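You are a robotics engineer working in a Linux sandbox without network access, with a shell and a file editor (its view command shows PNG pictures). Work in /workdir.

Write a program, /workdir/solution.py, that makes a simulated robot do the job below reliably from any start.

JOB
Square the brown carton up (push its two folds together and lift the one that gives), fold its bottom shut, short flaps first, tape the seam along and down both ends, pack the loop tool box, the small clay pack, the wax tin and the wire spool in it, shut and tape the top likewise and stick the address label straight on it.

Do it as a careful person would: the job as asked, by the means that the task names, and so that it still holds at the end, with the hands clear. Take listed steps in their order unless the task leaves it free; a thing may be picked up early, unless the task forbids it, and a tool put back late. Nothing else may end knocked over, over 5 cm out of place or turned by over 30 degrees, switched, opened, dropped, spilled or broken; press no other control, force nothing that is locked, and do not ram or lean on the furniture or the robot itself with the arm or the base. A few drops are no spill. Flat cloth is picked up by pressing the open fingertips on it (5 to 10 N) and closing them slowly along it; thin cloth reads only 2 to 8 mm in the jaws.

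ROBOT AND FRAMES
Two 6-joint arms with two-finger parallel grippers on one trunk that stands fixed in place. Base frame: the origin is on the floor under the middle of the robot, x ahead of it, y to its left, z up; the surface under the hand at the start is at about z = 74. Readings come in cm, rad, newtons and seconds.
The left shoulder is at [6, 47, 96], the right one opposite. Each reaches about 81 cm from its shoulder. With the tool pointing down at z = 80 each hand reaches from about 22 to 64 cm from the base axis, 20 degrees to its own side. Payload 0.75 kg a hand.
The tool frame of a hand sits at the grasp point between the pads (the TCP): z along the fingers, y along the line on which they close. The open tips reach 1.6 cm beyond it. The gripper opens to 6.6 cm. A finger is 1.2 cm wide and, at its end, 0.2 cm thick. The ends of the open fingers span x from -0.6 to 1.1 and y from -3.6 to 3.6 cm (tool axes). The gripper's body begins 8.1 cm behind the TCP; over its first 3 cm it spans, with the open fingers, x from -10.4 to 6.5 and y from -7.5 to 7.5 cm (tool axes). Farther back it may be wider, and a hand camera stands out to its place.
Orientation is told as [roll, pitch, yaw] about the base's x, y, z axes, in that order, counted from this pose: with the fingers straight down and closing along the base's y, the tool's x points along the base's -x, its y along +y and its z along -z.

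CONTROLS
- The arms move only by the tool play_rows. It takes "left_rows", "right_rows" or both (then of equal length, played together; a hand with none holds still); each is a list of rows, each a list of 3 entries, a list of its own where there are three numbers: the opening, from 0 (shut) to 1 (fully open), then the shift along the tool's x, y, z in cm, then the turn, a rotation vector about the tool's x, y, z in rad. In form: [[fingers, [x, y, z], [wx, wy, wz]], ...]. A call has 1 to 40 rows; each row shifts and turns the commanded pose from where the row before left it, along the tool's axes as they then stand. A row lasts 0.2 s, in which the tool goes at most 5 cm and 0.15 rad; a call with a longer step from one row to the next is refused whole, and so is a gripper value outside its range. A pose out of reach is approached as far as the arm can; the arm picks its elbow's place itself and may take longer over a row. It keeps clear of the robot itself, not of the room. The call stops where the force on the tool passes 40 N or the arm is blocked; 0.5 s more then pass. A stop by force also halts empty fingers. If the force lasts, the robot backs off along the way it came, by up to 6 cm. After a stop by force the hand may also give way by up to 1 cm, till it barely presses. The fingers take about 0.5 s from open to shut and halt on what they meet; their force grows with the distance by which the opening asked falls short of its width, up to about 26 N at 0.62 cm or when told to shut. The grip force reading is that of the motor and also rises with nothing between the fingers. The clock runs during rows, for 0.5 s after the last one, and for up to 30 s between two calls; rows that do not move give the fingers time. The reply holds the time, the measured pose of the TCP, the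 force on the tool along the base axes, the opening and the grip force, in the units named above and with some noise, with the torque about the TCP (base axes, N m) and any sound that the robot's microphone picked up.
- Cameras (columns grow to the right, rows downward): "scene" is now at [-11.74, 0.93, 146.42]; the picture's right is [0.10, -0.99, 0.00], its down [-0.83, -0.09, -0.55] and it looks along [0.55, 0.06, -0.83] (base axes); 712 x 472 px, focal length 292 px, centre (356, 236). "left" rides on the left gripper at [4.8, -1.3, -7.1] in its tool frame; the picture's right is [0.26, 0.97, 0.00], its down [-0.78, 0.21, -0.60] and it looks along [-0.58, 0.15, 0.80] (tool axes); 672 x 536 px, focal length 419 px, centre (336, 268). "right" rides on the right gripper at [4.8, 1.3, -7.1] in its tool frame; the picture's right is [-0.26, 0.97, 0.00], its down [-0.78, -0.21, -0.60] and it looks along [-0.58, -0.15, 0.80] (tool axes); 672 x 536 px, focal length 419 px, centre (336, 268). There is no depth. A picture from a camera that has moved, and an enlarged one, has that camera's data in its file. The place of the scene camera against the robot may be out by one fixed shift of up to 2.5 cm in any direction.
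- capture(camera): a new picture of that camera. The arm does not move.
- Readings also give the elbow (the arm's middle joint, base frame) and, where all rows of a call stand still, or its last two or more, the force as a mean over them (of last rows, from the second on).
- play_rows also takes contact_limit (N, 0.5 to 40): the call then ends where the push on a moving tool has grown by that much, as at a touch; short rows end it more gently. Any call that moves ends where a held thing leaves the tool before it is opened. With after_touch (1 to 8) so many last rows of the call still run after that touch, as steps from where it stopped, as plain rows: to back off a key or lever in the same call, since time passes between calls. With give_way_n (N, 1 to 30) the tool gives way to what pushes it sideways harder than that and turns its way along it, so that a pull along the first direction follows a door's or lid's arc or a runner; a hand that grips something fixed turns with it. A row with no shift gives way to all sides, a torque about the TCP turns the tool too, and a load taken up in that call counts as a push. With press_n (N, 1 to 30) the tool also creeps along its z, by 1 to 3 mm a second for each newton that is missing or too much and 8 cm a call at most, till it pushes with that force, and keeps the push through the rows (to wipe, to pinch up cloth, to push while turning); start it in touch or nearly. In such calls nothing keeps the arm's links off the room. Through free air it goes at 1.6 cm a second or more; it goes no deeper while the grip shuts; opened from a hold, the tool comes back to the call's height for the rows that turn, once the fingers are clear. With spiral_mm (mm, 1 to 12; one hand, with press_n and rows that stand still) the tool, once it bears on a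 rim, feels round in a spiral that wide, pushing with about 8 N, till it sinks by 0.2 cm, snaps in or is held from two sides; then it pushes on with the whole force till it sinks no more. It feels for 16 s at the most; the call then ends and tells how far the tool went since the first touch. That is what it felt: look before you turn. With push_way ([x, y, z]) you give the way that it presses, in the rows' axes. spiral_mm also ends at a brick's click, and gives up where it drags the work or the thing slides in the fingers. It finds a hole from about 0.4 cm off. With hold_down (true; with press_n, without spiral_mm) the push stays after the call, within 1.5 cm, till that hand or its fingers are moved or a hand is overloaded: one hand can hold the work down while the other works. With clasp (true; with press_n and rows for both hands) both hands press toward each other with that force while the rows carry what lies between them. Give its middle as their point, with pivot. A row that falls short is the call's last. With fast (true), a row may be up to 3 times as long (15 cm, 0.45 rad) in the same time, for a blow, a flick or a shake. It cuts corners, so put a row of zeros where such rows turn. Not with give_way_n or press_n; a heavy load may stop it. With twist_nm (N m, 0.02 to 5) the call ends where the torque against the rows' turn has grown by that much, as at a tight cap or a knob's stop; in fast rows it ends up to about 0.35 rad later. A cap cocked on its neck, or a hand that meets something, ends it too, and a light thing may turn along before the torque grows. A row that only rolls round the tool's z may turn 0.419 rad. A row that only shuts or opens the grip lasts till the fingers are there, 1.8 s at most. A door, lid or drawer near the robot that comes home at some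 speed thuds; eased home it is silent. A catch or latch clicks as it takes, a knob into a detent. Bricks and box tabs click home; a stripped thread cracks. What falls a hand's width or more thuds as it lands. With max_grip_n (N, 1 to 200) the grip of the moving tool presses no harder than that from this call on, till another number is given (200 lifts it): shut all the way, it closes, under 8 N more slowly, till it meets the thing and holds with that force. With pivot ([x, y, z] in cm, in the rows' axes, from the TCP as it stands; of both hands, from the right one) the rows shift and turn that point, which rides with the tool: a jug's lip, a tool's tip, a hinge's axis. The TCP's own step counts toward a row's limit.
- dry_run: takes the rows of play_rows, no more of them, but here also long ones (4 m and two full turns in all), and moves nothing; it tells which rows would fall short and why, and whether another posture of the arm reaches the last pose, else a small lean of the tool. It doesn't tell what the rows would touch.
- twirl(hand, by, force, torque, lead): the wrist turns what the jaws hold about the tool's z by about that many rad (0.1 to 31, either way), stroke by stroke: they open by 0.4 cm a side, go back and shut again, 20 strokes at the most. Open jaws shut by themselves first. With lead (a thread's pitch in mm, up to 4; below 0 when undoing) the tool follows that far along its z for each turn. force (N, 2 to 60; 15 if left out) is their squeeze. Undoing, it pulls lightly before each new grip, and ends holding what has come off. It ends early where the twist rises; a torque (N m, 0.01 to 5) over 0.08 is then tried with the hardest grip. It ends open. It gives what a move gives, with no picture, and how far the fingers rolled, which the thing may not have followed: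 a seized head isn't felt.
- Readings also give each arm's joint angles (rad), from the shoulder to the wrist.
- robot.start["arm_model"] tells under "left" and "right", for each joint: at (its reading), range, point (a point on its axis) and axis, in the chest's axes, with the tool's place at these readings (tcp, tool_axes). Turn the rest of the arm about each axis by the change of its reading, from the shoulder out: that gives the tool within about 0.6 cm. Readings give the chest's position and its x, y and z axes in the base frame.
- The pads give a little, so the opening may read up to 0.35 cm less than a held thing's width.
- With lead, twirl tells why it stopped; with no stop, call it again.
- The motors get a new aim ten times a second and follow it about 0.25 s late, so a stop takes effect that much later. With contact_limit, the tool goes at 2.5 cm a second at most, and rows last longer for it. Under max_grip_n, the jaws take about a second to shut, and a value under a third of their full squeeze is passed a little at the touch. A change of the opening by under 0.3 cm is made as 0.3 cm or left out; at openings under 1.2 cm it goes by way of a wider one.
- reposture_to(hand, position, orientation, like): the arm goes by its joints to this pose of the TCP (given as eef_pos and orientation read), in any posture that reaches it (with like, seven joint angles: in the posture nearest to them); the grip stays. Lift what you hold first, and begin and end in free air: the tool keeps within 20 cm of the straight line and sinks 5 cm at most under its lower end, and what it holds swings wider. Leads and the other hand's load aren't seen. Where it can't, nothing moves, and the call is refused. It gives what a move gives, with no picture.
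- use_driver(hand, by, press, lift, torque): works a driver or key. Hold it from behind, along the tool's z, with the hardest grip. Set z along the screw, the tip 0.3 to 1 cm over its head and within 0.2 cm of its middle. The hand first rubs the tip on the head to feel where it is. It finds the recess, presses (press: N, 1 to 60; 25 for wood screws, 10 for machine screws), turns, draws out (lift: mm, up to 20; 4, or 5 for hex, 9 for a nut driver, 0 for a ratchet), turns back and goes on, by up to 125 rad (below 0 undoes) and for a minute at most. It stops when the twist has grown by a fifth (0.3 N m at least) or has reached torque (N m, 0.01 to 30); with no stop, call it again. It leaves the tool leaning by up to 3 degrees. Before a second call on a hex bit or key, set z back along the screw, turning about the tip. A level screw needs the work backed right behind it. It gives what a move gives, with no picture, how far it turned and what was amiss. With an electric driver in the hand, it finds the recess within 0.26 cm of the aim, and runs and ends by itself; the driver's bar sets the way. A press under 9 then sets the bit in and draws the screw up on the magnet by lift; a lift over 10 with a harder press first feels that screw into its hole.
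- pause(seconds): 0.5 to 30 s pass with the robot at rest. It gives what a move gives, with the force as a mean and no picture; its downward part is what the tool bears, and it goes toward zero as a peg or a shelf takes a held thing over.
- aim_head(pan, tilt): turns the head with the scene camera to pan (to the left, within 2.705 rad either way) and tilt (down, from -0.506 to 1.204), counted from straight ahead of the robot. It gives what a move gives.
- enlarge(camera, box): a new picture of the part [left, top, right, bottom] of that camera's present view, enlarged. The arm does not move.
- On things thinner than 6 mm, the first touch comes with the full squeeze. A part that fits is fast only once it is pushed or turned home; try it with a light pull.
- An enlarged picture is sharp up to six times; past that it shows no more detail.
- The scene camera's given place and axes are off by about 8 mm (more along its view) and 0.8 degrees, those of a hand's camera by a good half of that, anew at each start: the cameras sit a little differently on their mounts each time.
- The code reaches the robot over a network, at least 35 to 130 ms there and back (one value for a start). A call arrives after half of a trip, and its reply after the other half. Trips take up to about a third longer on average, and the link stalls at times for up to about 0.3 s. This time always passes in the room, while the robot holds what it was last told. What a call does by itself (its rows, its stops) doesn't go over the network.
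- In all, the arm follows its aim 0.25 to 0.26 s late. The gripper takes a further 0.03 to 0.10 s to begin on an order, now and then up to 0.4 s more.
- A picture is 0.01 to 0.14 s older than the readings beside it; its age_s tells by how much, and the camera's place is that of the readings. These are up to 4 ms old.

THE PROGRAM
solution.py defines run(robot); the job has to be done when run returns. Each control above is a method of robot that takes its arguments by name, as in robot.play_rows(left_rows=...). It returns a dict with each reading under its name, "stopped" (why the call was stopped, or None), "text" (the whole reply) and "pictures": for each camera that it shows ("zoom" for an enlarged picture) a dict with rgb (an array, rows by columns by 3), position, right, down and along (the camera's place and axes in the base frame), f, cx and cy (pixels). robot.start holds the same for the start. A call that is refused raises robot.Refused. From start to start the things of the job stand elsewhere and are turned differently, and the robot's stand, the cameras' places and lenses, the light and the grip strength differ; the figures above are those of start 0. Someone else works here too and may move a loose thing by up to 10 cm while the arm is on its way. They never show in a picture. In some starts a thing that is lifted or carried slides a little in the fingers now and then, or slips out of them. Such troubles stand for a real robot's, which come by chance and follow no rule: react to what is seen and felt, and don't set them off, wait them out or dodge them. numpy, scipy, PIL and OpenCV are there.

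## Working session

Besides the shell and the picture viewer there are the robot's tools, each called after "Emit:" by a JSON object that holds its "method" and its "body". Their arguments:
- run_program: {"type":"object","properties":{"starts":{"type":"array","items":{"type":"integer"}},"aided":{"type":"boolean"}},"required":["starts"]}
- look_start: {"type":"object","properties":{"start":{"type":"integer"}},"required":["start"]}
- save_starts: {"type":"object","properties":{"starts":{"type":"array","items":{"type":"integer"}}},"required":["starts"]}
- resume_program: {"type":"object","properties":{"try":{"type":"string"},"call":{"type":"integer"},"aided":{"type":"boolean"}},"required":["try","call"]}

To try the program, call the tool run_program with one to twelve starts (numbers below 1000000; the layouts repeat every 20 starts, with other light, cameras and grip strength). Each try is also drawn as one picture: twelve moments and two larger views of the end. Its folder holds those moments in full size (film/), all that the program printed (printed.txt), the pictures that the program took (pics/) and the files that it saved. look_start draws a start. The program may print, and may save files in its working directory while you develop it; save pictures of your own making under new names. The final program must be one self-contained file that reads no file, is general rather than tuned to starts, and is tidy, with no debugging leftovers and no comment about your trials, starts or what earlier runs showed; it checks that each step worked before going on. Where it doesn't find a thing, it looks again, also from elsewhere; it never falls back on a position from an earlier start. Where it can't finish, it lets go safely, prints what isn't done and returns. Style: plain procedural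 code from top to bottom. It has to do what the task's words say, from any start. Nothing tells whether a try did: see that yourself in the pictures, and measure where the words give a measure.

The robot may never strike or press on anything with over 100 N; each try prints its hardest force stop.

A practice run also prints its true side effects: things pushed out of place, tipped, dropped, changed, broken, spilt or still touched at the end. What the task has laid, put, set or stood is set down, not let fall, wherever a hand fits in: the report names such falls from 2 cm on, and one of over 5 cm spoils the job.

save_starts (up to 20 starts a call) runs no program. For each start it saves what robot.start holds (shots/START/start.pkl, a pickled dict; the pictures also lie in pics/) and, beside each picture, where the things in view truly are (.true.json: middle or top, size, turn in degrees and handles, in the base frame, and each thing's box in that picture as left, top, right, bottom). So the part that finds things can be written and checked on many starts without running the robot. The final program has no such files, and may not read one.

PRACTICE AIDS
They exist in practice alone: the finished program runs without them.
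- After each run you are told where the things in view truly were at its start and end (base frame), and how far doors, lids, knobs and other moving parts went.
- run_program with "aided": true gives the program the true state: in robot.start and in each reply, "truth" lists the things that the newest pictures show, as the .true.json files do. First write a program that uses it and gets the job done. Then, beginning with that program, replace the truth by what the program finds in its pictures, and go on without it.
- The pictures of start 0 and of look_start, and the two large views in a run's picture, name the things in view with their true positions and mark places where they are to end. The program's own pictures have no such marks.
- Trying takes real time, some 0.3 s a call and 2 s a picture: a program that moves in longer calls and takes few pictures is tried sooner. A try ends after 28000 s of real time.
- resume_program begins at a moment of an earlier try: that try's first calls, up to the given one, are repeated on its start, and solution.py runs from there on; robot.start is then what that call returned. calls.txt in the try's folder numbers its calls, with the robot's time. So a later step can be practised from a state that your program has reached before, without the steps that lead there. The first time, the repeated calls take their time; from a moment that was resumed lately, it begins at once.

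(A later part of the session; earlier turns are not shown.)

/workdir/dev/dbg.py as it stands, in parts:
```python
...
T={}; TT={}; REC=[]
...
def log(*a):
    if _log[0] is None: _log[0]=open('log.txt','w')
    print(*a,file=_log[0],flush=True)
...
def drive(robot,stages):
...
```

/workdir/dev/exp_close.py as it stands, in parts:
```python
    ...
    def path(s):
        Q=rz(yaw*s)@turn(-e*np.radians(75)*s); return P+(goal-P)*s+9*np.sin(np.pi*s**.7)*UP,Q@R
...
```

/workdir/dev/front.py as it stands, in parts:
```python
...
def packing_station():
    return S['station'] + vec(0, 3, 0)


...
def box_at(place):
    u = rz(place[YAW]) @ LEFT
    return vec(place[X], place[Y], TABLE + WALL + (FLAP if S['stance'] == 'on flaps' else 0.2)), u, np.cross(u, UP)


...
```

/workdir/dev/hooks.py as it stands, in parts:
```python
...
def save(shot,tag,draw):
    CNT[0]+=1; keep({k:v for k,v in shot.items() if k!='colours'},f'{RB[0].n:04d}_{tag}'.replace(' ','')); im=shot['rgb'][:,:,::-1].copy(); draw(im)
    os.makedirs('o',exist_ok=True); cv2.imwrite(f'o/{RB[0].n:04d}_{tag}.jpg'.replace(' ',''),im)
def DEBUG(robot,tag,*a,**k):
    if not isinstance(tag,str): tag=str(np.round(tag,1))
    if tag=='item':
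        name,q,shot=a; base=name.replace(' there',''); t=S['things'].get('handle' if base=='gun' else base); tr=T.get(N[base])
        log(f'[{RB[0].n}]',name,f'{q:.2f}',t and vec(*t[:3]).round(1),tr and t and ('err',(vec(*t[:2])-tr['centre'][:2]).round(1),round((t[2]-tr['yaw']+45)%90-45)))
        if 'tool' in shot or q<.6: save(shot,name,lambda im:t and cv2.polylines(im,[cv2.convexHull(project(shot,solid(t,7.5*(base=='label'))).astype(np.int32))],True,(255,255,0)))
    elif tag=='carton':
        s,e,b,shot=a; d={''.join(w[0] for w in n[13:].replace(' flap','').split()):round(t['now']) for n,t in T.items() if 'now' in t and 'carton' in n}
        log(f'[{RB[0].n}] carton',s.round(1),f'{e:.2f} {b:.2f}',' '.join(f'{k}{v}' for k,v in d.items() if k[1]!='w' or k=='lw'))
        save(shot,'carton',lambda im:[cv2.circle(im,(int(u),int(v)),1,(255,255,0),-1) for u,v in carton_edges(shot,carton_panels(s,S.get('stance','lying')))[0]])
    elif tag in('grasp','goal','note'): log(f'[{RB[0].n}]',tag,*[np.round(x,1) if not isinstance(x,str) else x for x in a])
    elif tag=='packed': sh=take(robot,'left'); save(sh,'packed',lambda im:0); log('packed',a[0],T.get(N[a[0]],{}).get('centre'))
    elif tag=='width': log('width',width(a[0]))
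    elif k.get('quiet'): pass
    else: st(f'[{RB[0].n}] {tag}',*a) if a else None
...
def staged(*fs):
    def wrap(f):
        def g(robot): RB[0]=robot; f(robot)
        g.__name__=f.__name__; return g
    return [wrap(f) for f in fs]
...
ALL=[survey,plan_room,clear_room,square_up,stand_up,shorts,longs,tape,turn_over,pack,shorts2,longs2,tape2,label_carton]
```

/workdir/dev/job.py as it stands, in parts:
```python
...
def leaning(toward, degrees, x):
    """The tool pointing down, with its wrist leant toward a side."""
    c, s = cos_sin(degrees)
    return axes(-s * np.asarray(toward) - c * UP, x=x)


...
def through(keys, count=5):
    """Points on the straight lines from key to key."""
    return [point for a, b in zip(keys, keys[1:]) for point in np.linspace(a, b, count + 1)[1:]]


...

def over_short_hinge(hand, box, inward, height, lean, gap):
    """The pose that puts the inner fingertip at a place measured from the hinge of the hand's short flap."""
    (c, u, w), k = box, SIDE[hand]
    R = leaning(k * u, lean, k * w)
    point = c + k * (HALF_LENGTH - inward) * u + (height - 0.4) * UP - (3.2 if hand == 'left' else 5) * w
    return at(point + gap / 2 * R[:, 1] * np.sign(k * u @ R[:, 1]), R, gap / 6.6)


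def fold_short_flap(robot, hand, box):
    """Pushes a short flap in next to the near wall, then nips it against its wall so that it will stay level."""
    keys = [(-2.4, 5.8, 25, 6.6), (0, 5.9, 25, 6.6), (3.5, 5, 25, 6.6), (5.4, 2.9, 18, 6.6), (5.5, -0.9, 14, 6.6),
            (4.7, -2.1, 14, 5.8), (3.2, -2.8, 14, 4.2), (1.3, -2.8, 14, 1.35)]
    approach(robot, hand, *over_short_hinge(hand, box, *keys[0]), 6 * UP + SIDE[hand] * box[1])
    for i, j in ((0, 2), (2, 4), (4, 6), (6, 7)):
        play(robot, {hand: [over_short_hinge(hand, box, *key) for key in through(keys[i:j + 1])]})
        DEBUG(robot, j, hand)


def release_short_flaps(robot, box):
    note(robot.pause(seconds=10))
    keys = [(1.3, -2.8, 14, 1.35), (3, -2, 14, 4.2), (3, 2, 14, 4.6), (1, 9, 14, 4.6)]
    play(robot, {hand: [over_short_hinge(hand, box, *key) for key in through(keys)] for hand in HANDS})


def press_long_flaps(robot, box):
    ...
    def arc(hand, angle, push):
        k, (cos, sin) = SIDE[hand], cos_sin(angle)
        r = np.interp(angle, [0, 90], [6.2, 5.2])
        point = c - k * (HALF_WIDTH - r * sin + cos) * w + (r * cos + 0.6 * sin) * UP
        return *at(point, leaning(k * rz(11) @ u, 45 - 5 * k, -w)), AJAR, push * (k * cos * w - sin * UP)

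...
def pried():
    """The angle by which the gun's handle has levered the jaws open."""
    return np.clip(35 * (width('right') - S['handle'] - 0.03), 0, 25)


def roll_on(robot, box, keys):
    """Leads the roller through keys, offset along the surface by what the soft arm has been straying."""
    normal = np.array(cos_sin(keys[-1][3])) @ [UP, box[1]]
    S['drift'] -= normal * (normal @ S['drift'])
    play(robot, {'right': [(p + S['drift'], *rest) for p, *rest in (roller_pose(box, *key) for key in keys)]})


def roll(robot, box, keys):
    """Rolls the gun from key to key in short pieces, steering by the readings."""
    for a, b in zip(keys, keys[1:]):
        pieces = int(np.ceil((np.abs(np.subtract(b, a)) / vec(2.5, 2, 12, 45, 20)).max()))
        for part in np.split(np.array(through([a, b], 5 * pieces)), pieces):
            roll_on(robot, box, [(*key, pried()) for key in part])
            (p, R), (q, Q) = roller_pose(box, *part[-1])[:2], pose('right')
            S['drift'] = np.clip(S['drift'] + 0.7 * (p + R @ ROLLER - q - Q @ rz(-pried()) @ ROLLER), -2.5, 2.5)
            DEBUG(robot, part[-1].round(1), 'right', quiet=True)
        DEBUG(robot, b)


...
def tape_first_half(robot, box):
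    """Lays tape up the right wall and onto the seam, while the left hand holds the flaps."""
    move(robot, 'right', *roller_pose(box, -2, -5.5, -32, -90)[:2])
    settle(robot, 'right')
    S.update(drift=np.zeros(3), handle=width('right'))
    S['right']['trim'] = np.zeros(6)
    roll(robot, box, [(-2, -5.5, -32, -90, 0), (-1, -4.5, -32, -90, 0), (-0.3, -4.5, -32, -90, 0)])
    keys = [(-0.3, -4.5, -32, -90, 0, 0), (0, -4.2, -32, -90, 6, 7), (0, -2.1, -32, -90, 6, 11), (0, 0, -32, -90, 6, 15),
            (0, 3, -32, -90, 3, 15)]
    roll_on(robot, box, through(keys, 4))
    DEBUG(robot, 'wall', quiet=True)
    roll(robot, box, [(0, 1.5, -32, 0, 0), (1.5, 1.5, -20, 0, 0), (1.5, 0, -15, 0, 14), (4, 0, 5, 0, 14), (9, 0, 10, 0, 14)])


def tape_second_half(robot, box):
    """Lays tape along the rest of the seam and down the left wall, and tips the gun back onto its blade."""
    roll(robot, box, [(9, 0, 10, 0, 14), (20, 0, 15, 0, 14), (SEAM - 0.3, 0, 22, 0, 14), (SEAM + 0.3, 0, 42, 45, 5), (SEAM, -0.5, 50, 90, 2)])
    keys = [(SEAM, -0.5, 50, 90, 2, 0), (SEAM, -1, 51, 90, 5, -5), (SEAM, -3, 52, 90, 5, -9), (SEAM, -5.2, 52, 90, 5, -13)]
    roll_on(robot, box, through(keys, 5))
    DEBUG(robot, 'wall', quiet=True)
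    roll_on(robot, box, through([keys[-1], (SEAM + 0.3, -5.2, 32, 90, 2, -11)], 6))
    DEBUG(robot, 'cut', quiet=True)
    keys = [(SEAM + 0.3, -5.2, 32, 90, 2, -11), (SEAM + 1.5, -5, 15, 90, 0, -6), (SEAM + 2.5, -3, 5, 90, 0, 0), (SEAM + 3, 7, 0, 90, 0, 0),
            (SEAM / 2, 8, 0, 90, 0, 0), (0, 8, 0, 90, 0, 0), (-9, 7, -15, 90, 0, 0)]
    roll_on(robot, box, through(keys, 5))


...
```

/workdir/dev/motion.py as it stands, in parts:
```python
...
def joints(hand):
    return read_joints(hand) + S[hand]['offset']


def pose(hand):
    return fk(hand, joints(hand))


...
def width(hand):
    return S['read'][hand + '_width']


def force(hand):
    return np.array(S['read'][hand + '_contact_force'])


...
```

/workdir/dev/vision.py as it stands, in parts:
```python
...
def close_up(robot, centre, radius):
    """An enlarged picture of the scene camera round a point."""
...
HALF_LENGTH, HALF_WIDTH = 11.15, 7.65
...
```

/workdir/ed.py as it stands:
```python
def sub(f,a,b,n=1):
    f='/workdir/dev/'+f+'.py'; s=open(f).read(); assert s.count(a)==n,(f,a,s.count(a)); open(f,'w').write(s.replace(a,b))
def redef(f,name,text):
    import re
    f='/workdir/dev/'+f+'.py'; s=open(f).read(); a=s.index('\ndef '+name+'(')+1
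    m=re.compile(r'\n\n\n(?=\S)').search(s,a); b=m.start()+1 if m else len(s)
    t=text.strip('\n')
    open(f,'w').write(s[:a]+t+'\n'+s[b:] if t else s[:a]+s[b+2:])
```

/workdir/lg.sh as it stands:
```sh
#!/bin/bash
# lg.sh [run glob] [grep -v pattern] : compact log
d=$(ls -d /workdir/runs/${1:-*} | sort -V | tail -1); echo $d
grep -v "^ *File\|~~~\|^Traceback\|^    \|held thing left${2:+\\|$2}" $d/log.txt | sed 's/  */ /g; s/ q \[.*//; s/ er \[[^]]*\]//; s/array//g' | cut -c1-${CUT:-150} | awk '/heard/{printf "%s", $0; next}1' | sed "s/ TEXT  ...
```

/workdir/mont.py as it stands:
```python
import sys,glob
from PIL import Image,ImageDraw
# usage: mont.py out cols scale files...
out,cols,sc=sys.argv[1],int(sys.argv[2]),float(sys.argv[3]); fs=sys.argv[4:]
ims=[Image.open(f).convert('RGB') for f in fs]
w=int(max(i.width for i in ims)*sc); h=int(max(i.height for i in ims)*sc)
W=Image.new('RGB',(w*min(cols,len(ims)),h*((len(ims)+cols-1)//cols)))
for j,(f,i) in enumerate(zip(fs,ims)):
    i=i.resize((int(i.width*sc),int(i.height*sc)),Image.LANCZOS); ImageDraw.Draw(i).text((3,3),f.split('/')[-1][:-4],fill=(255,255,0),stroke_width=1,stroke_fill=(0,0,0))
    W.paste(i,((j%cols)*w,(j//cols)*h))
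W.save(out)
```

```bash
cd /workdir && ls runs/102_start10 | head -30; grep -n "^ *\(29[89]\|30[0-8]\|56[2-9]\|57[0-4]\) " runs/102_start10/calls.txt | cut -c1-420
```

```text
calls.txt
ck_clear_room.pkl
ck_longs.pkl
ck_longs2.pkl
ck_pack.pkl
ck_plan_room.pkl
ck_shorts.pkl
ck_shorts2.pkl
ck_square_up.pkl
ck_stand_up.pkl
ck_survey.pkl
ck_tape.pkl
ck_tape2.pkl
ck_turn_over.pkl
film
film.png
log.txt
o
pics
printed.txt
rec.pkl
s
solution.py
298:298 666.0 s play_rows
299:299 667.5 s play_rows
300:300 671.1 s play_rows
301:301 672.8 s play_rows
302:302 674.6 s play_rows
303:303 676.3 s play_rows
304:304 677.9 s play_rows
305:305 682.9 s play_rows
306:306 685.6 s play_rows
307:307 690.5 s play_rows
308:308 695.3 s play_rows
562:562 1240.8 s play_rows
563:563 1242.3 s play_rows
564:564 1243.9 s play_rows
565:565 1247.7 s play_rows
566:566 1249.4 s play_rows
567:567 1251.0 s play_rows
568:568 1252.5 s play_rows
569:569 1254.1 s play_rows
570:570 1255.9 s play_rows
571:571 1257.0 s play_rows
572:572 1258.7 s play_rows
573:573 1260.5 s play_rows
574:574 1267.7 s play_rows
```

```bash
cd /workdir
python3 - <<'E'
from ed import *
sub('job',"return *at(point, leaning(k * rz(11) @ u, 45 - 5 * k, -w)), AJAR,","return *at(point, leaning(k * u, 40, -k * u)), AJAR,")
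redef('job','over_short_hinge','''
def over_short_hinge(hand, box, inward, height, lean, gap, aside):
    """The pose that puts the inner fingertip at a place measured from the hinge of the hand's short flap."""
    (c, u, w), k = box, SIDE[hand]
    R = leaning(k * u, lean, k * w)
    point = c + k * (HALF_LENGTH - inward) * u + (height - 0.4) * UP - (3.2 if hand == 'left' else aside) * w
    return at(point + gap / 2 * R[:, 1] * np.sign(k * u @ R[:, 1]), R, gap / 6.6)
''')
sub('job','''    keys = [(-2.4, 5.8, 25, 6.6), (0, 5.9, 25, 6.6), (3.5, 5, 25, 6.6), (5.4, 2.9, 18, 6.6), (5.5, -0.9, 14, 6.6),
            (4.7, -2.1, 14, 5.8), (3.2, -2.8, 14, 4.2), (1.3, -2.8, 14, 1.35)]''','''    keys = [(-2.4, 5.8, 25, 6.6, 5), (0, 5.9, 25, 6.6, 5), (3.5, 5, 25, 6.6, 5), (5.4, 2.9, 18, 6.6, 5), (5.5, -0.3, 14, 6.6, 4),
            (4.7, -2.1, 14, 5.8, 2.2), (3.2, -2.8, 14, 4.2, 2), (1.3, -2.8, 14, 1.35, 2)]''')
sub('job',"keys = [(1.3, -2.8, 14, 1.35), (3, -2, 14, 4.2), (3, 2, 14, 4.6), (1, 9, 14, 4.6)]","keys = [(1.3, -2.8, 14, 1.35, 2), (3, -2, 14, 4.2, 2), (3, 2, 14, 4.6, 2), (1, 9, 14, 4.6, 2)]")
sub('front',"return S['station'] + vec(0, 3, 0)","return S['station'] + vec(0, 3, -4)")
sub('job',"""            DEBUG(robot, part[-1].round(1), 'right', quiet=True)
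        DEBUG(robot, b)
""","""            DEBUG(robot, 'tape', part[-1])
""")
sub('job',"DEBUG(robot, 'wall', quiet=True)","DEBUG(robot, 'tape', 'wall')",2)
sub('job',"DEBUG(robot, 'cut', quiet=True)","DEBUG(robot, 'tape', 'cut')")
sub('job',"""    roll_on(robot, box, through(keys, 5))


def quarter""","""    roll_on(robot, box, through(keys[:4], 5))
    DEBUG(robot, 'tape', 'up')
    roll_on(robot, box, through(keys[3:], 5))
    DEBUG(robot, 'tape', 'back')


def quarter""")
sub('hooks',"    elif tag=='width':","""    elif tag=='tape':
        if S.get('film'):
            c=vec(*S['station'][:2],TABLE+(17 if S['stance']=='on flaps' else 12)); save(close_up(robot,c,20),'t',lambda im:0)
        tc=T.get('brown carton') if S.get('film') else None; p,R=pose('right'); b=box_at(S['carton']); r=p+R@rz(-pried())@ROLLER-b[0]
        log(f'[{RB[0].n}] tape',a[0] if isinstance(a[0],str) else a[0][:3].round(1),'r',vec(r@b[1]+SEAM/2,r@b[2],r[2]).round(1),'F',force('right').round(0),'L',force('left').round(0),'w',width('right'),tc and (tc['centre'][:2],round(tc['yaw'])),'Q',joints('right')[3:].round(1))
    elif tag=='width':""")
E
cat > solution.py <<'E'
import sys; sys.path.insert(0,'/workdir/dev')
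from hooks import *
def film(robot): S['film']=True
def run(robot): drive(robot,staged(film,*ALL[:8]))
E
```

```text
(no output)
```

Emit:
{"method": "run_program", "body": {"starts": [10,0], "aided": true}}

```text
start 10: the program ran to its end; ended at 702 s after 329 calls; force stops 0; side effects: none; picture: runs/104_start10/film.png
truly, at the start (base frame, cm): loop tool box middle [42.5, 21.7, 75.2], turned -135.0 degrees; brown carton inside top [43.7, -3.4, 81.8], turned -142.0 degrees; small clay pack middle [34.4, 9.8, 75.6], turned -152.0 degrees; wax tin middle [29.3, 34.7, 75.3], turned 20.0 degrees; wire spool middle [39.2, 32.2, 75.7], turned -14.0 degrees; address label middle [56.8, 20.9, 81.5], turned -91.0 degrees; lid middle [41.0, 47.5, 84.6], turned -90.0 degrees; shellac tub middle [41.0, 47.5, 79.4], turned -90.0 degrees; brown carton back bottom flap middle [29.2, -9.2, 75.1], turned to 0.0 degrees (shut 90.0, open 0.0); brown carton front bottom flap middle [41.0, 0.0, 74.2], turned to 0.0 degrees (shut 90.0, open 0.0); brown carton back wall middle [34.5, -16.0, 75.1], turned to 178.0 degrees (shut 90.0, open 0.0); brown carton left bottom flap middle [44.0, 1.9, 74.8], turned to 0.0 degrees (shut 90.0, open 0.0); label feeder middle [59.4, 20.9, 77.7], turned -91.0 degrees; brown carton left wall middle [49.1, -4.6, 74.8], turned to 2.0 degrees (shut 90.0, open 0.0); brown carton back top flap middle [39.8, -22.8, 75.1], turned to 0.0 degrees (shut 90.0, open 0.0); brown carton front top flap middle [51.7, -13.6, 74.2], turned to 0.0 degrees (shut 90.0, open 0.0)
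truly, at the end (base frame, cm): brown carton middle [28.9, -16.5, 86.4], turned -69.0 degrees; loop tool box middle [42.5, 21.7, 75.2], turned -135.0 degrees; brown carton inside top [36.1, -13.8, 90.6], turned -69.0 degrees; small clay pack middle [49.1, 35.5, 75.6], turned -61.0 degrees; wax tin middle [29.3, 34.7, 75.3], turned 20.0 degrees; wire spool middle [39.2, 32.2, 75.7], turned -14.0 degrees; address label middle [56.8, 20.9, 81.5], turned -91.0 degrees; lid middle [41.0, 47.5, 84.6], turned -90.0 degrees; lid middle [41.0, -67.0, 84.6], turned -90.0 degrees; shellac tub middle [41.0, 47.5, 79.4], turned -90.0 degrees; clay slip tub middle [41.0, -67.0, 79.4], turned -90.0 degrees; red tape gun middle [43.7, -42.8, 76.9], turned 6.0 degrees; brown carton right wall middle [40.2, -24.4, 86.4], turned to 88.6 degrees (shut 90.0, open 0.0); brown carton right bottom flap middle [38.9, -20.8, 90.6], turned to 92.6 degrees (shut 90.0, open 0.0); brown carton front bottom flap middle [32.5, -15.2, 91.2], turned to 90.5 degrees (shut 90.0, open 0.0)
truly, parts that move: brown carton back bottom flap turns from 90 (shut) to 0 (open) degrees: 0 at the start, -24.9 to 90.5 on the way, 90.4 at the end; brown carton front bottom flap turns from 90 (shut) to 0 (open) degrees: 0 at the start, -24.9 to 90.6 on the way, 90.5 at the end; brown carton back wall turns from 90 (shut) to 0 (open) degrees: 178 at the start, 45 to 178 on the way, 91.4 at the end; brown carton left bottom flap turns from 90 (shut) to 0 (open) degrees: 0 at the start, 0 to 160.8 on the way, 96 at the end; brown carton left wall turns from 90 (shut) to 0 (open) degrees: 2 at the start, 2 to 135 on the way, 88.6 at the end; brown carton back top flap turns from 90 (shut) to 0 (open) degrees: 0 at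 the start, -3.6 to 2 on the way, -1.9 at the end; brown carton front top flap turns from 90 (shut) to 0 (open) degrees: 0 at the start, -6.3 to 2.9 on the way, 0.1 at the end; brown carton left top flap turns from 90 (shut) to 0 (open) degrees: 0 at the start, 0 to 0 on the way, 0 at the end

start 0: the program ran to its end; ended at 685 s after 327 calls; force stops 0; side effects: none; picture: runs/104_start0/film.png
truly, at the start (base frame, cm): loop tool box middle [46.4, 32.8, 75.2], turned 85.0 degrees; brown carton inside top [46.0, -1.6, 81.8], turned -110.0 degrees; small clay pack middle [29.3, 13.8, 75.6], turned 82.0 degrees; wax tin middle [46.7, 15.9, 75.3], turned -165.0 degrees; wire spool middle [64.1, 35.3, 75.7], turned 173.0 degrees; address label middle [60.9, 23.7, 81.5], turned -104.0 degrees; lid middle [46.0, 52.5, 84.6], turned -90.0 degrees; shellac tub middle [46.0, 52.5, 79.4], turned -90.0 degrees; brown carton back bottom flap middle [36.8, -14.3, 75.1], turned to 0.0 degrees (shut 90.0, open 0.0); label feeder middle [63.5, 23.1, 77.7], turned -104.0 degrees; brown carton front bottom flap middle [41.8, -0.2, 74.2], turned to 0.0 degrees (shut 90.0, open 0.0); brown carton back wall middle [45.0, -17.2, 75.1], turned to 178.0 degrees (shut 90.0, open 0.0); brown carton left bottom flap middle [43.4, 3.0, 74.8], turned to 0.0 degrees (shut 90.0, open 0.0); brown carton left wall middle [51.1, 0.3, 74.8], turned to 2.0 degrees (shut 90.0, open 0.0); brown carton back top flap middle [53.1, -20.1, 75.1], turned to 0.0 degrees (shut 90.0, open 0.0); brown carton front top flap middle [58.1, -5.9, 74.2], turned to 0.0 degrees (shut 90.0, open 0.0)
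truly, at the end (base frame, cm): brown carton middle [22.2, 17.1, 85.9], turned -90.0 degrees; loop tool box middle [46.4, 32.8, 75.2], turned 85.0 degrees; brown carton inside top [29.8, 17.1, 90.4], turned -90.0 degrees; small clay pack middle [33.8, 31.2, 75.6], turned -179.0 degrees; wire spool middle [64.1, 35.3, 75.7], turned 173.0 degrees; address label middle [60.9, 23.7, 81.5], turned -104.0 degrees; lid middle [46.0, 52.5, 84.6], turned -90.0 degrees; lid middle [46.0, -62.0, 84.6], turned -90.0 degrees; brown carton left wall middle [29.8, 28.6, 86.1], turned to 92.1 degrees (shut 90.0, open 0.0); brown carton left bottom flap middle [29.8, 24.8, 90.5], turned to 91.5 degrees (shut 90.0, open 0.0); shellac tub middle [46.0, 52.5, 79.4], turned -90.0 degrees; clay slip tub middle [46.0, -62.0, 79.4], turned -90.0 degrees; brown carton front bottom flap middle [25.9, 17.1, 90.8], turned to 90.1 degrees (shut 90.0, open 0.0); brown carton back bottom flap middle [33.6, 17.7, 91.1], turned to 90.1 degrees (shut 90.0, open 0.0)
truly, parts that move: brown carton back bottom flap turns from 90 (shut) to 0 (open) degrees: 0 at the start, -26.4 to 90.3 on the way, 90.1 at the end; brown carton front bottom flap turns from 90 (shut) to 0 (open) degrees: 0 at the start, -25.3 to 90.3 on the way, 90.1 at the end; brown carton back wall turns from 90 (shut) to 0 (open) degrees: 178 at the start, 45 to 178 on the way, 87.9 at the end; brown carton left bottom flap turns from 90 (shut) to 0 (open) degrees: 0 at the start, 0 to 160.7 on the way, 91.5 at the end; brown carton left wall turns from 90 (shut) to 0 (open) degrees: 2 at the start, 2 to 135 on the way, 92.1 at the end; brown carton back top flap turns from 90 (shut) to 0 (open) degrees: 0 at the start, -11.9 to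 5.9 on the way, 0.7 at the end; brown carton front top flap turns from 90 (shut) to 0 (open) degrees: 0 at the start, -5.7 to 2.7 on the way, -0.9 at the end; brown carton left top flap turns from 90 (shut) to 0 (open) degrees: 0 at the start, 0 to 1.3 on the way, 1.3 at the end
```

```bash
cd /workdir; for s in 10 0; do CUT=150 TAIL=48 ./lg.sh "104_start$s" 'there\|width\|grasp\|err'; done; ls runs/104_start0/o | grep _t.jpg | wc -l
```

```text
/workdir/runs/104_start10
[179] bent l tip [23.3 -7.8 95.6] e [0.3 0.1 0.4] F [ 3. -1. 3.] w 0.29
[179] bent r tip [ 44.2 -13.4 95.4] e [ 0.3 -0.4 0.2] F [-6. -5. 10.] w 0.26
[186] 2 r tip [ 30.8 -22.2 94.4] e [ 0.2 -0.4 -0.1] F [-2. -7. 0.] w 6.48
[187] 4 r tip [ 31.1 -19.5 90.1] e [-0.1 0.3 0.4] F [-6. -3. 6.] w 6.6
[188] 6 r tip [ 32.8 -18.9 89.1] e [-0.6 1.6 1.5] F [-7. 8. 27.] w 4.4
[190] 7 r tip [ 33.4 -20.8 88.5] e [-0.2 0.3 0.6] F [-1. 4. -1.] w 1.34
[194] carton [ 34.9 -10.2 17. -4.3 -11.2 -11.2 0. 150. ] 0.58 0.98 rb154 rt0 fb-11 bb-11 ft-1 bt1 lw84 lb0
[198] 2 l tip [29. -0.6 94.4] e [ 0.2 0.4 -0. ] F [-3. 12. -1.] w 6.49
[199] 4 l tip [29.6 -2.9 91. ] e [ 0.3 -0.2 1.3] F [-4. 10. 8.] w 6.54
[201] 6 l tip [29.1 -1.8 88.3] e [ 0.2 -0.2 0.8] F [ 4. -10. 4.] w 4.37
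[203] 7 l tip [28.9 -0.8 87.9] e [0.1 0.3 0. ] F [ 4. -6. 1.] w 1.38
[208] carton [ 36.1 -9.2 22.6 -2.8 -8. -13. 103. 101.5] 0.64 0.97 
== done shorts call 208 t 482.6
[211] carton [ 36.1 -9.2 22.6 -2.8 -8. -13. 103. 104. ] 0.64 0.97 
[224] bent l tip [27.9 -5. 94.4] e [-0.2 -0.2 0.3] F [-8. 8. -0.] w 0.32
[224] bent r tip [ 39. -16.1 94.3] e [ 0.2 -0.1 0.2] F [5. 1. 6.] w 0.27
[233] carton [ 33.6 -10.3 10.1 -0.8 24. 21. 103. 104. ] 0.62 0.99 rb88
[240] pressed l tip [ 31.1 -10.9 91.8] e [-0.1 -0.1 0.2] F [ 1. -3. 7.] w 0.7
[240] pressed r tip [36. -9.9 91.8] e [-0. 0. 0.2] F [ 1. -0. 6.] w 0.71
[247] carton [ 33.6 -10.3 10.1 -0.4 50.5 48. 103. 104. ] 0.65 0.96 rb88
[254] held l tip [32.4 -4.5 91.6] e [-0.1 -0.1 -0.2] F [ 2. -3. 19.] w 4.17
[255] carton [ 33.6 -10.4 9.9 -0.9 90. 90. 90. 90. ] 0.54 0.91 lb96 lw88 fb91 bb90 rb93 lt0 ft2 bt0
== done longs call 255 t 595.7
[258] gun 0.64 [ 34.6 -45.6 5.6] None
[270] tape [ -1. -4.5 -32. ] r [-2.3 0.2 -4.2] F [ 1. -1. -10.] L [ 2. -3. 16.] w 2.18 ([26.4, -11.5], -81) Q [-2.8 1. 0.4]
[272] tape [ -0.3 -4.5 -32. ] r [-1.6 0.1 -4. ] F [-4. -4. -2.] L [ 2. -5. 15.] w 2.18 ([26.4, -11.5], -81) Q [-2.7 1. 0.3]
 [273] rip, rip[274] tape wall r [ 0.5 -0.2 4.7] F [ 0. -1. -8.] L [ 3. -4. 16.] w 2.47 ([26.4, -11.5], -81) Q [-2.5 0.6 0.3]
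[276] tape [ 1.5 1.5 -20. ] r [ 2.8 -0.2 4.3] F [-2. -5. -5.] L [ 2. -3. 16.] w 2.33 ([26.4, -11.5], -81) Q [-2. 0.8 -0.4]
 [277] rip[278] tape [ 1.5 0. -15. ] r [ 1.2 -0.3 1.7] F [ 0. -4. 4.] L [ 2. -6. 16.] w 2.23 ([26.4, -11.5], -81) Q [-2. 0.8 -0.5]
 [279] rip[280] tape [ 2.8 0. -5. ] r [1.7 0.1 1.6] F [-1. -6. 4.] L [ 1. -4. 16.] w 2.26 ([26.4, -11.5], -81) Q [-1.9 0.9 -0.9]
 [281] rip[282] tape [4. 0. 5.] r [4. 0.1 1.9] F [-0. -5. 7.] L [ 1. -4. 16.] w 2.26 ([26.4, -11.5], -81) Q [-1.8 1.1 -1.1]
 [283] rip[284] tape [6.5 0. 7.5] r [6.4 0.1 2. ] F [ 0. -5. 8.] L [ 2. -4. 17.] w 2.26 ([26.4, -11.5], -81) Q [-1.8 1.1 -1.1]
 [285] rip[286] tape [ 9. 0. 10.] r [9. 0.1 2.1] F [-0. -5. 8.] L [ 2. -3. 17.] w 2.26 ([26.4, -11.5], -81) Q [-1.7 1.2 -1.2]
 [294] rip[295] tape [11.2 0. 11. ] r [11.5 0.1 2.2] F [ 0. -4. 8.] L [-0. 1. 13.] w 2.23 ([26.4, -11.5], -81) Q [-1.7 1.2 -1.3]
[297] tape [13.4 0. 12. ] r [13.1 0. 2.1] F [ 1. -6. 8.] L [-1. 1. 14.] w 2.18 ([26.4, -11.5], -81) Q [-1.7 1.2 -1.3]
 [298] rip[299] tape [15.6 0. 13. ] r [15.4 -0. 2.2] F [-0. -7. 9.] L [-1. 1. 14.] w 2.18 ([26.4, -11.5], -81) Q [-1.7 1.2 -1.4]
 [300] rip[301] tape [17.8 0. 14. ] r [17.6 -0. 2.1] F [ 0. -6. 7.] L [-2. 1. 13.] w 2.18 ([26.4, -11.4], -81) Q [-1.6 1.3 -1.4]
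 [302] rip[303] tape [20. 0. 15.] r [20. -0.1 2.1] F [-0. -7. 8.] L [-1. 1. 14.] w 2.18 ([26.4, -11.4], -81) Q [-1.6 1.3 -1.5]
 [304] rip[305] tape [22.4 0. 22. ] r [22.4 -0. 2. ] F [-1. -9. 6.] L [-2. 2. 14.] w 2.18 ([26.4, -11.4], -81) Q [-1.6 1.3 -1.7]
[307] tape [22.7 0. 32. ] r [22.9 0.1 1.8] F [-1. -8. 2.] L [-0. 1. 13.] w 2.18 None Q [-1.5 1.3 -2. ]
[309] tape [23. 0. 42.] r [24.2 0.1 1.2] F [ -0. -12. -3.] L [-1. 1. 13.] w 2.18 ([26.5, -11.4], -81) Q [-1.5 1.4 -2.2]
[311] tape [22.7 -0.5 50. ] r [24.2 0.1 1.3] F [-1. -9. 2.] L [-1. 0. 13.] w 2.18 ([26.5, -11.4], -81) Q [-1.6 1.4 -2.4]
[313] tape wall r [20.8 0.1 0.3] F [-2. 12. 7.] L [-1. 1. 14.] w 2.24 ([28.6, -16.0], -70) Q [-1.6 1.4 -2.6]
[315] tape cut r [20.3 0.3 0.6] F [-2. 17. 12.] L [-1. 1. 13.] w 2.35 ([28.7, -16.6], -69) Q [-1.7 1.3 -2. ]
 [316] snap[317] tape up r [26.9 -0.1 5.6] F [-0. 0. -8.] L [-0. 0. 14.] w 2.23 ([28.9, -16.5], -69) Q [-1.6 1.3 -1.4]
[319] tape back r [-7.6 -0.3 5.6] F [ 4. 4. -3.] L [-0. 0. 13.] w 2.19 ([28.9, -16.5], -69) Q [-2.2 0.4 -0.6]
[329] carton [ 35.8 -13.9 21.9 -0.6 88.5 89.5 90. 90. ] 0.61 1.00 rb93 fb90
== done tape call 329 t 702.0
/workdir/runs/104_start0
[184] 4 r tip [ 31. -19.4 90.2] e [-0.3 0.4 0.5] F [-6. -3. 6.] w 6.61
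[185] 6 r tip [ 32.8 -18.9 89.4] e [-0.7 1.6 1.9] F [-8. 6. 26.] w 4.37
[188] 7 r tip [ 33.2 -20.5 89. ] e [-0.4 0.6 1.1] F [-6. -0. 0.] w 1.4
[192] carton [ 34.9 -9.6 15.5 -3.9 -11.2 -11.2 0. 150. ] 0.56 0.97 rb147 fb-10 rt0 bb-12 ft-1 bt1 lb0
[196] 2 l tip [29.2 0.1 94.5] e [0.1 0.4 0.1] F [-4. 11. -2.] w 6.5
[197] 4 l tip [29.7 -2.3 91. ] e [ 0.2 -0.3 1.3] F [-4. 7. 6.] w 6.58
[198] 6 l tip [29.4 -1.3 88.3] e [ 0.1 -0.4 0.8] F [ 4. -9. 2.] w 4.12
[200] 7 l tip [29.2 -0.3 88. ] e [0.1 0.1 0.1] F [ 3. -3. -2.] w 1.29
[205] carton [ 36.2 -8.4 21.1 -2.4 -9. -13. 100. 101. ] 0.65 0.97 
== done shorts call 205 t 466.3
[208] carton [ 36.2 -8.5 21.5 -2.2 -8.5 -13.5 100.5 101. ] 0.66 0.97 
[219] bent l tip [27.8 -4.9 94.5] e [-0.3 -0.1 0.4] F [-7. 4. 0.] w 0.28
[219] bent r tip [ 38.5 -16.3 94.2] e [-0.3 -0.3 0.1] F [3. 2. 2.] w 0.28
[228] carton [ 33.2 -10.5 10.2 -2.1 24. 22.5 100.5 101. ] 0.64 0.98 rb88
[239] pressed l tip [ 30.7 -10.9 91.9] e [-0.2 -0. 0.2] F [ 1. -4. 6.] w 0.87
[239] pressed r tip [ 35.5 -10. 91.7] e [-0.1 0.1 0.1] F [3. 2. 6.] w 0.67
[246] carton [ 33. -10.6 9.9 -1.9 54. 49. 100.5 101. ] 0.66 0.95 rb89
[251] held l tip [32.2 -4.5 91.5] e [ 0.2 0.2 -0.3] F [-2. 0. 19.] w 4.28
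[252] carton [ 33. -10.6 10.2 -3. 90. 90. 90. 90. ] 0.55 0.91 lb92 lw87 fb90 bb90 rb90 lt1 ft1 bt0
== done longs call 252 t 578.3
[255] gun 0.67 [ 39.8 -40.5 4.6] None
[266] tape [ -1. -4.5 -32. ] r [-2.3 0.1 -4.2] F [ 1. -0. -11.] L [-1. 0. 16.] w 2.18 ([25.9, -11.5], -81) Q [-2.8 1. 0.4]
[268] tape [ -0.3 -4.5 -32. ] r [-1.5 0.2 -3.9] F [-4. -4. -1.] L [-0. -0. 17.] w 2.18 ([25.9, -11.5], -81) Q [-2.7 1. 0.4]
 [269] rip, rip[270] tape wall r [ 1.2 -0.3 5.6] F [ 1. 1. -9.] L [ 0. -1. 18.] w 2.35 ([26.0, -11.5], -81) Q [-2.5 0.6 0.3]
[272] tape [ 1.5 1.5 -20. ] r [2.6 0.1 4.4] F [-2. -4. -4.] L [-0. 1. 18.] w 2.21 ([26.0, -11.5], -81) Q [-2. 0.8 -0.5]
 [273] rip[274] tape [ 1.5 0. -15. ] r [-0.8 -0.8 0.1] F [ 2. -4. -0.] L [-1. 1. 17.] w 2.18 ([26.0, -11.5], -81) Q [-2. 0.8 -0.7]
 [275] rip[276] tape [ 2.8 0. -5. ] r [ 0.3 -0.3 -0.2] F [-2. -9. -5.] L [-2. 3. 19.] w 2.32 ([26.0, -11.5], -81) Q [-1.8 1. -1. ]
[278] tape [4. 0. 5.] r [ 0.2 -0.1 0.4] F [ 1. -11. -5.] L [-2. 4. 19.] w 2.66 ([26.0, -11.5], -81) Q [-1.7 1.1 -1.1]
[280] tape [6.5 0. 7.5] r [ 1.5 -0.1 0.6] F [ 2. -18. -6.] L [-2. 9. 22.] w 3.47 ([26.1, -11.4], -81) Q [-1.7 1.2 -1.1]
 [281] STOP stopped in row 3 (right hand): the arm was blocked; the commanded pose is now the measured one
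[282] tape [ 9. 0. 10.] r [ 1.5 -0.3 0.1] F [ 1. -2. -2.] L [0. 3. 4.] w 3.42 ([26.1, -11.3], -81) Q [-1.7 1.2 -1.1]
 [283] rip, snap[292] tape [11.2 0. 11. ] r [14.9 -2. 1.2] F [-0. -5. -6.] L [-4. 4. 8.] w 2.18 ([23.2, 10.4], -89) Q [-1.6 1.2 -1.3]
[294] tape [13.4 0. 12. ] r [14.7 -0.6 1.2] F [-1. -6. -4.] L [-4. 3. 8.] w 2.18 ([23.2, 10.4], -89) Q [-1.6 1.2 -1.3]
[296] tape [15.6 0. 13. ] r [15.9 -0.1 1.2] F [-0. -6. -5.] L [-3. 4. 7.] w 2.18 ([23.2, 10.4], -89) Q [-1.6 1.2 -1.3]
[298] tape [17.8 0. 14. ] r [17.8 -0.2 1.1] F [-1. -7. -5.] L [-3. 2. 8.] w 2.18 ([23.2, 10.4], -89) Q [-1.6 1.2 -1.4]
[300] tape [20. 0. 15.] r [19.3 0.1 1.3] F [ -0. -10. -4.] L [-3. 3. 8.] w 2.18 ([23.2, 10.4], -89) Q [-1.6 1.2 -1.5]
[302] tape [22.4 0. 22. ] r [20.7 0.1 1.2] F [ 1. -14. -6.] L [ 3. 1. 10.] w 2.3 ([23.2, 10.4], -89) Q [-1.6 1.3 -1.7]
[304] tape [22.7 0. 32. ] r [22.1 0.5 2.5] F [ -0. -13. -6.] L [ 2. -1. 10.] w 2.41 ([23.2, 10.4], -89) Q [-1.5 1.3 -1.9]
[306] tape [23. 0. 42.] r [27.5 0.3 0.5] F [ -0. -12. -4.] L [ 2. -0. 2.] w 2.18 ([22.2, 17.0], -90) Q [-1.5 1.4 -2.1]
[308] tape [22.7 -0.5 50. ] r [24.8 0.2 1.3] F [ -0. -14. -5.] L [0. 1. 2.] w 2.18 None Q [-1.6 1.4 -2.3]
[310] tape wall r [21.7 0.3 -1.9] F [ -1. -11. -3.] L [-0. 1. 1.] w 2.18 ([22.2, 17.0], -90) Q [-1.6 1.4 -2.5]
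 [311] STOP stopped in row 5 (right hand): the arm was blocked (hand on something outside); the commanded pose is now the measured one
[312] tape cut r [21.2 0.2 -6. ] F [ -0. -12. -2.] L [-2. 0. -0.] w 2.18 ([22.2, 17.1], -90) Q [-1.6 1.4 -2.3]
[314] tape up r [27.3 0.2 6.5] F [-1. -0. -6.] L [ 2. -2. 0.] w 2.18 ([22.2, 17.1], -90) Q [-1.6 1.3 -1.4]
[316] tape back r [-7.5 -0.1 6.7] F [ 3. 3. -2.] L [ 1. -1. 1.] w 2.18 ([22.2, 17.1], -90) Q [-2.1 0.3 -0.7]
[326] carton [ 30.6 16.8 -64.4 0.4 87. 87. 90. 90. ] 0.19 0.80 lw92 lb92 lt1 fb90 bb90
[327] carton [29.1 17.4 0.9 2.1 87. 40. 90. 90. ] 0.60 0.99 lw92 lb92 lt1 fb90 bb90
== done tape call 327 t 684.3
22
```

```bash
cd /workdir && python3 mont.py v/a.png 3 0.7 runs/104_start10/o/03{05,09,11,13,15,17}_t.jpg
```

```text
(no output)
```

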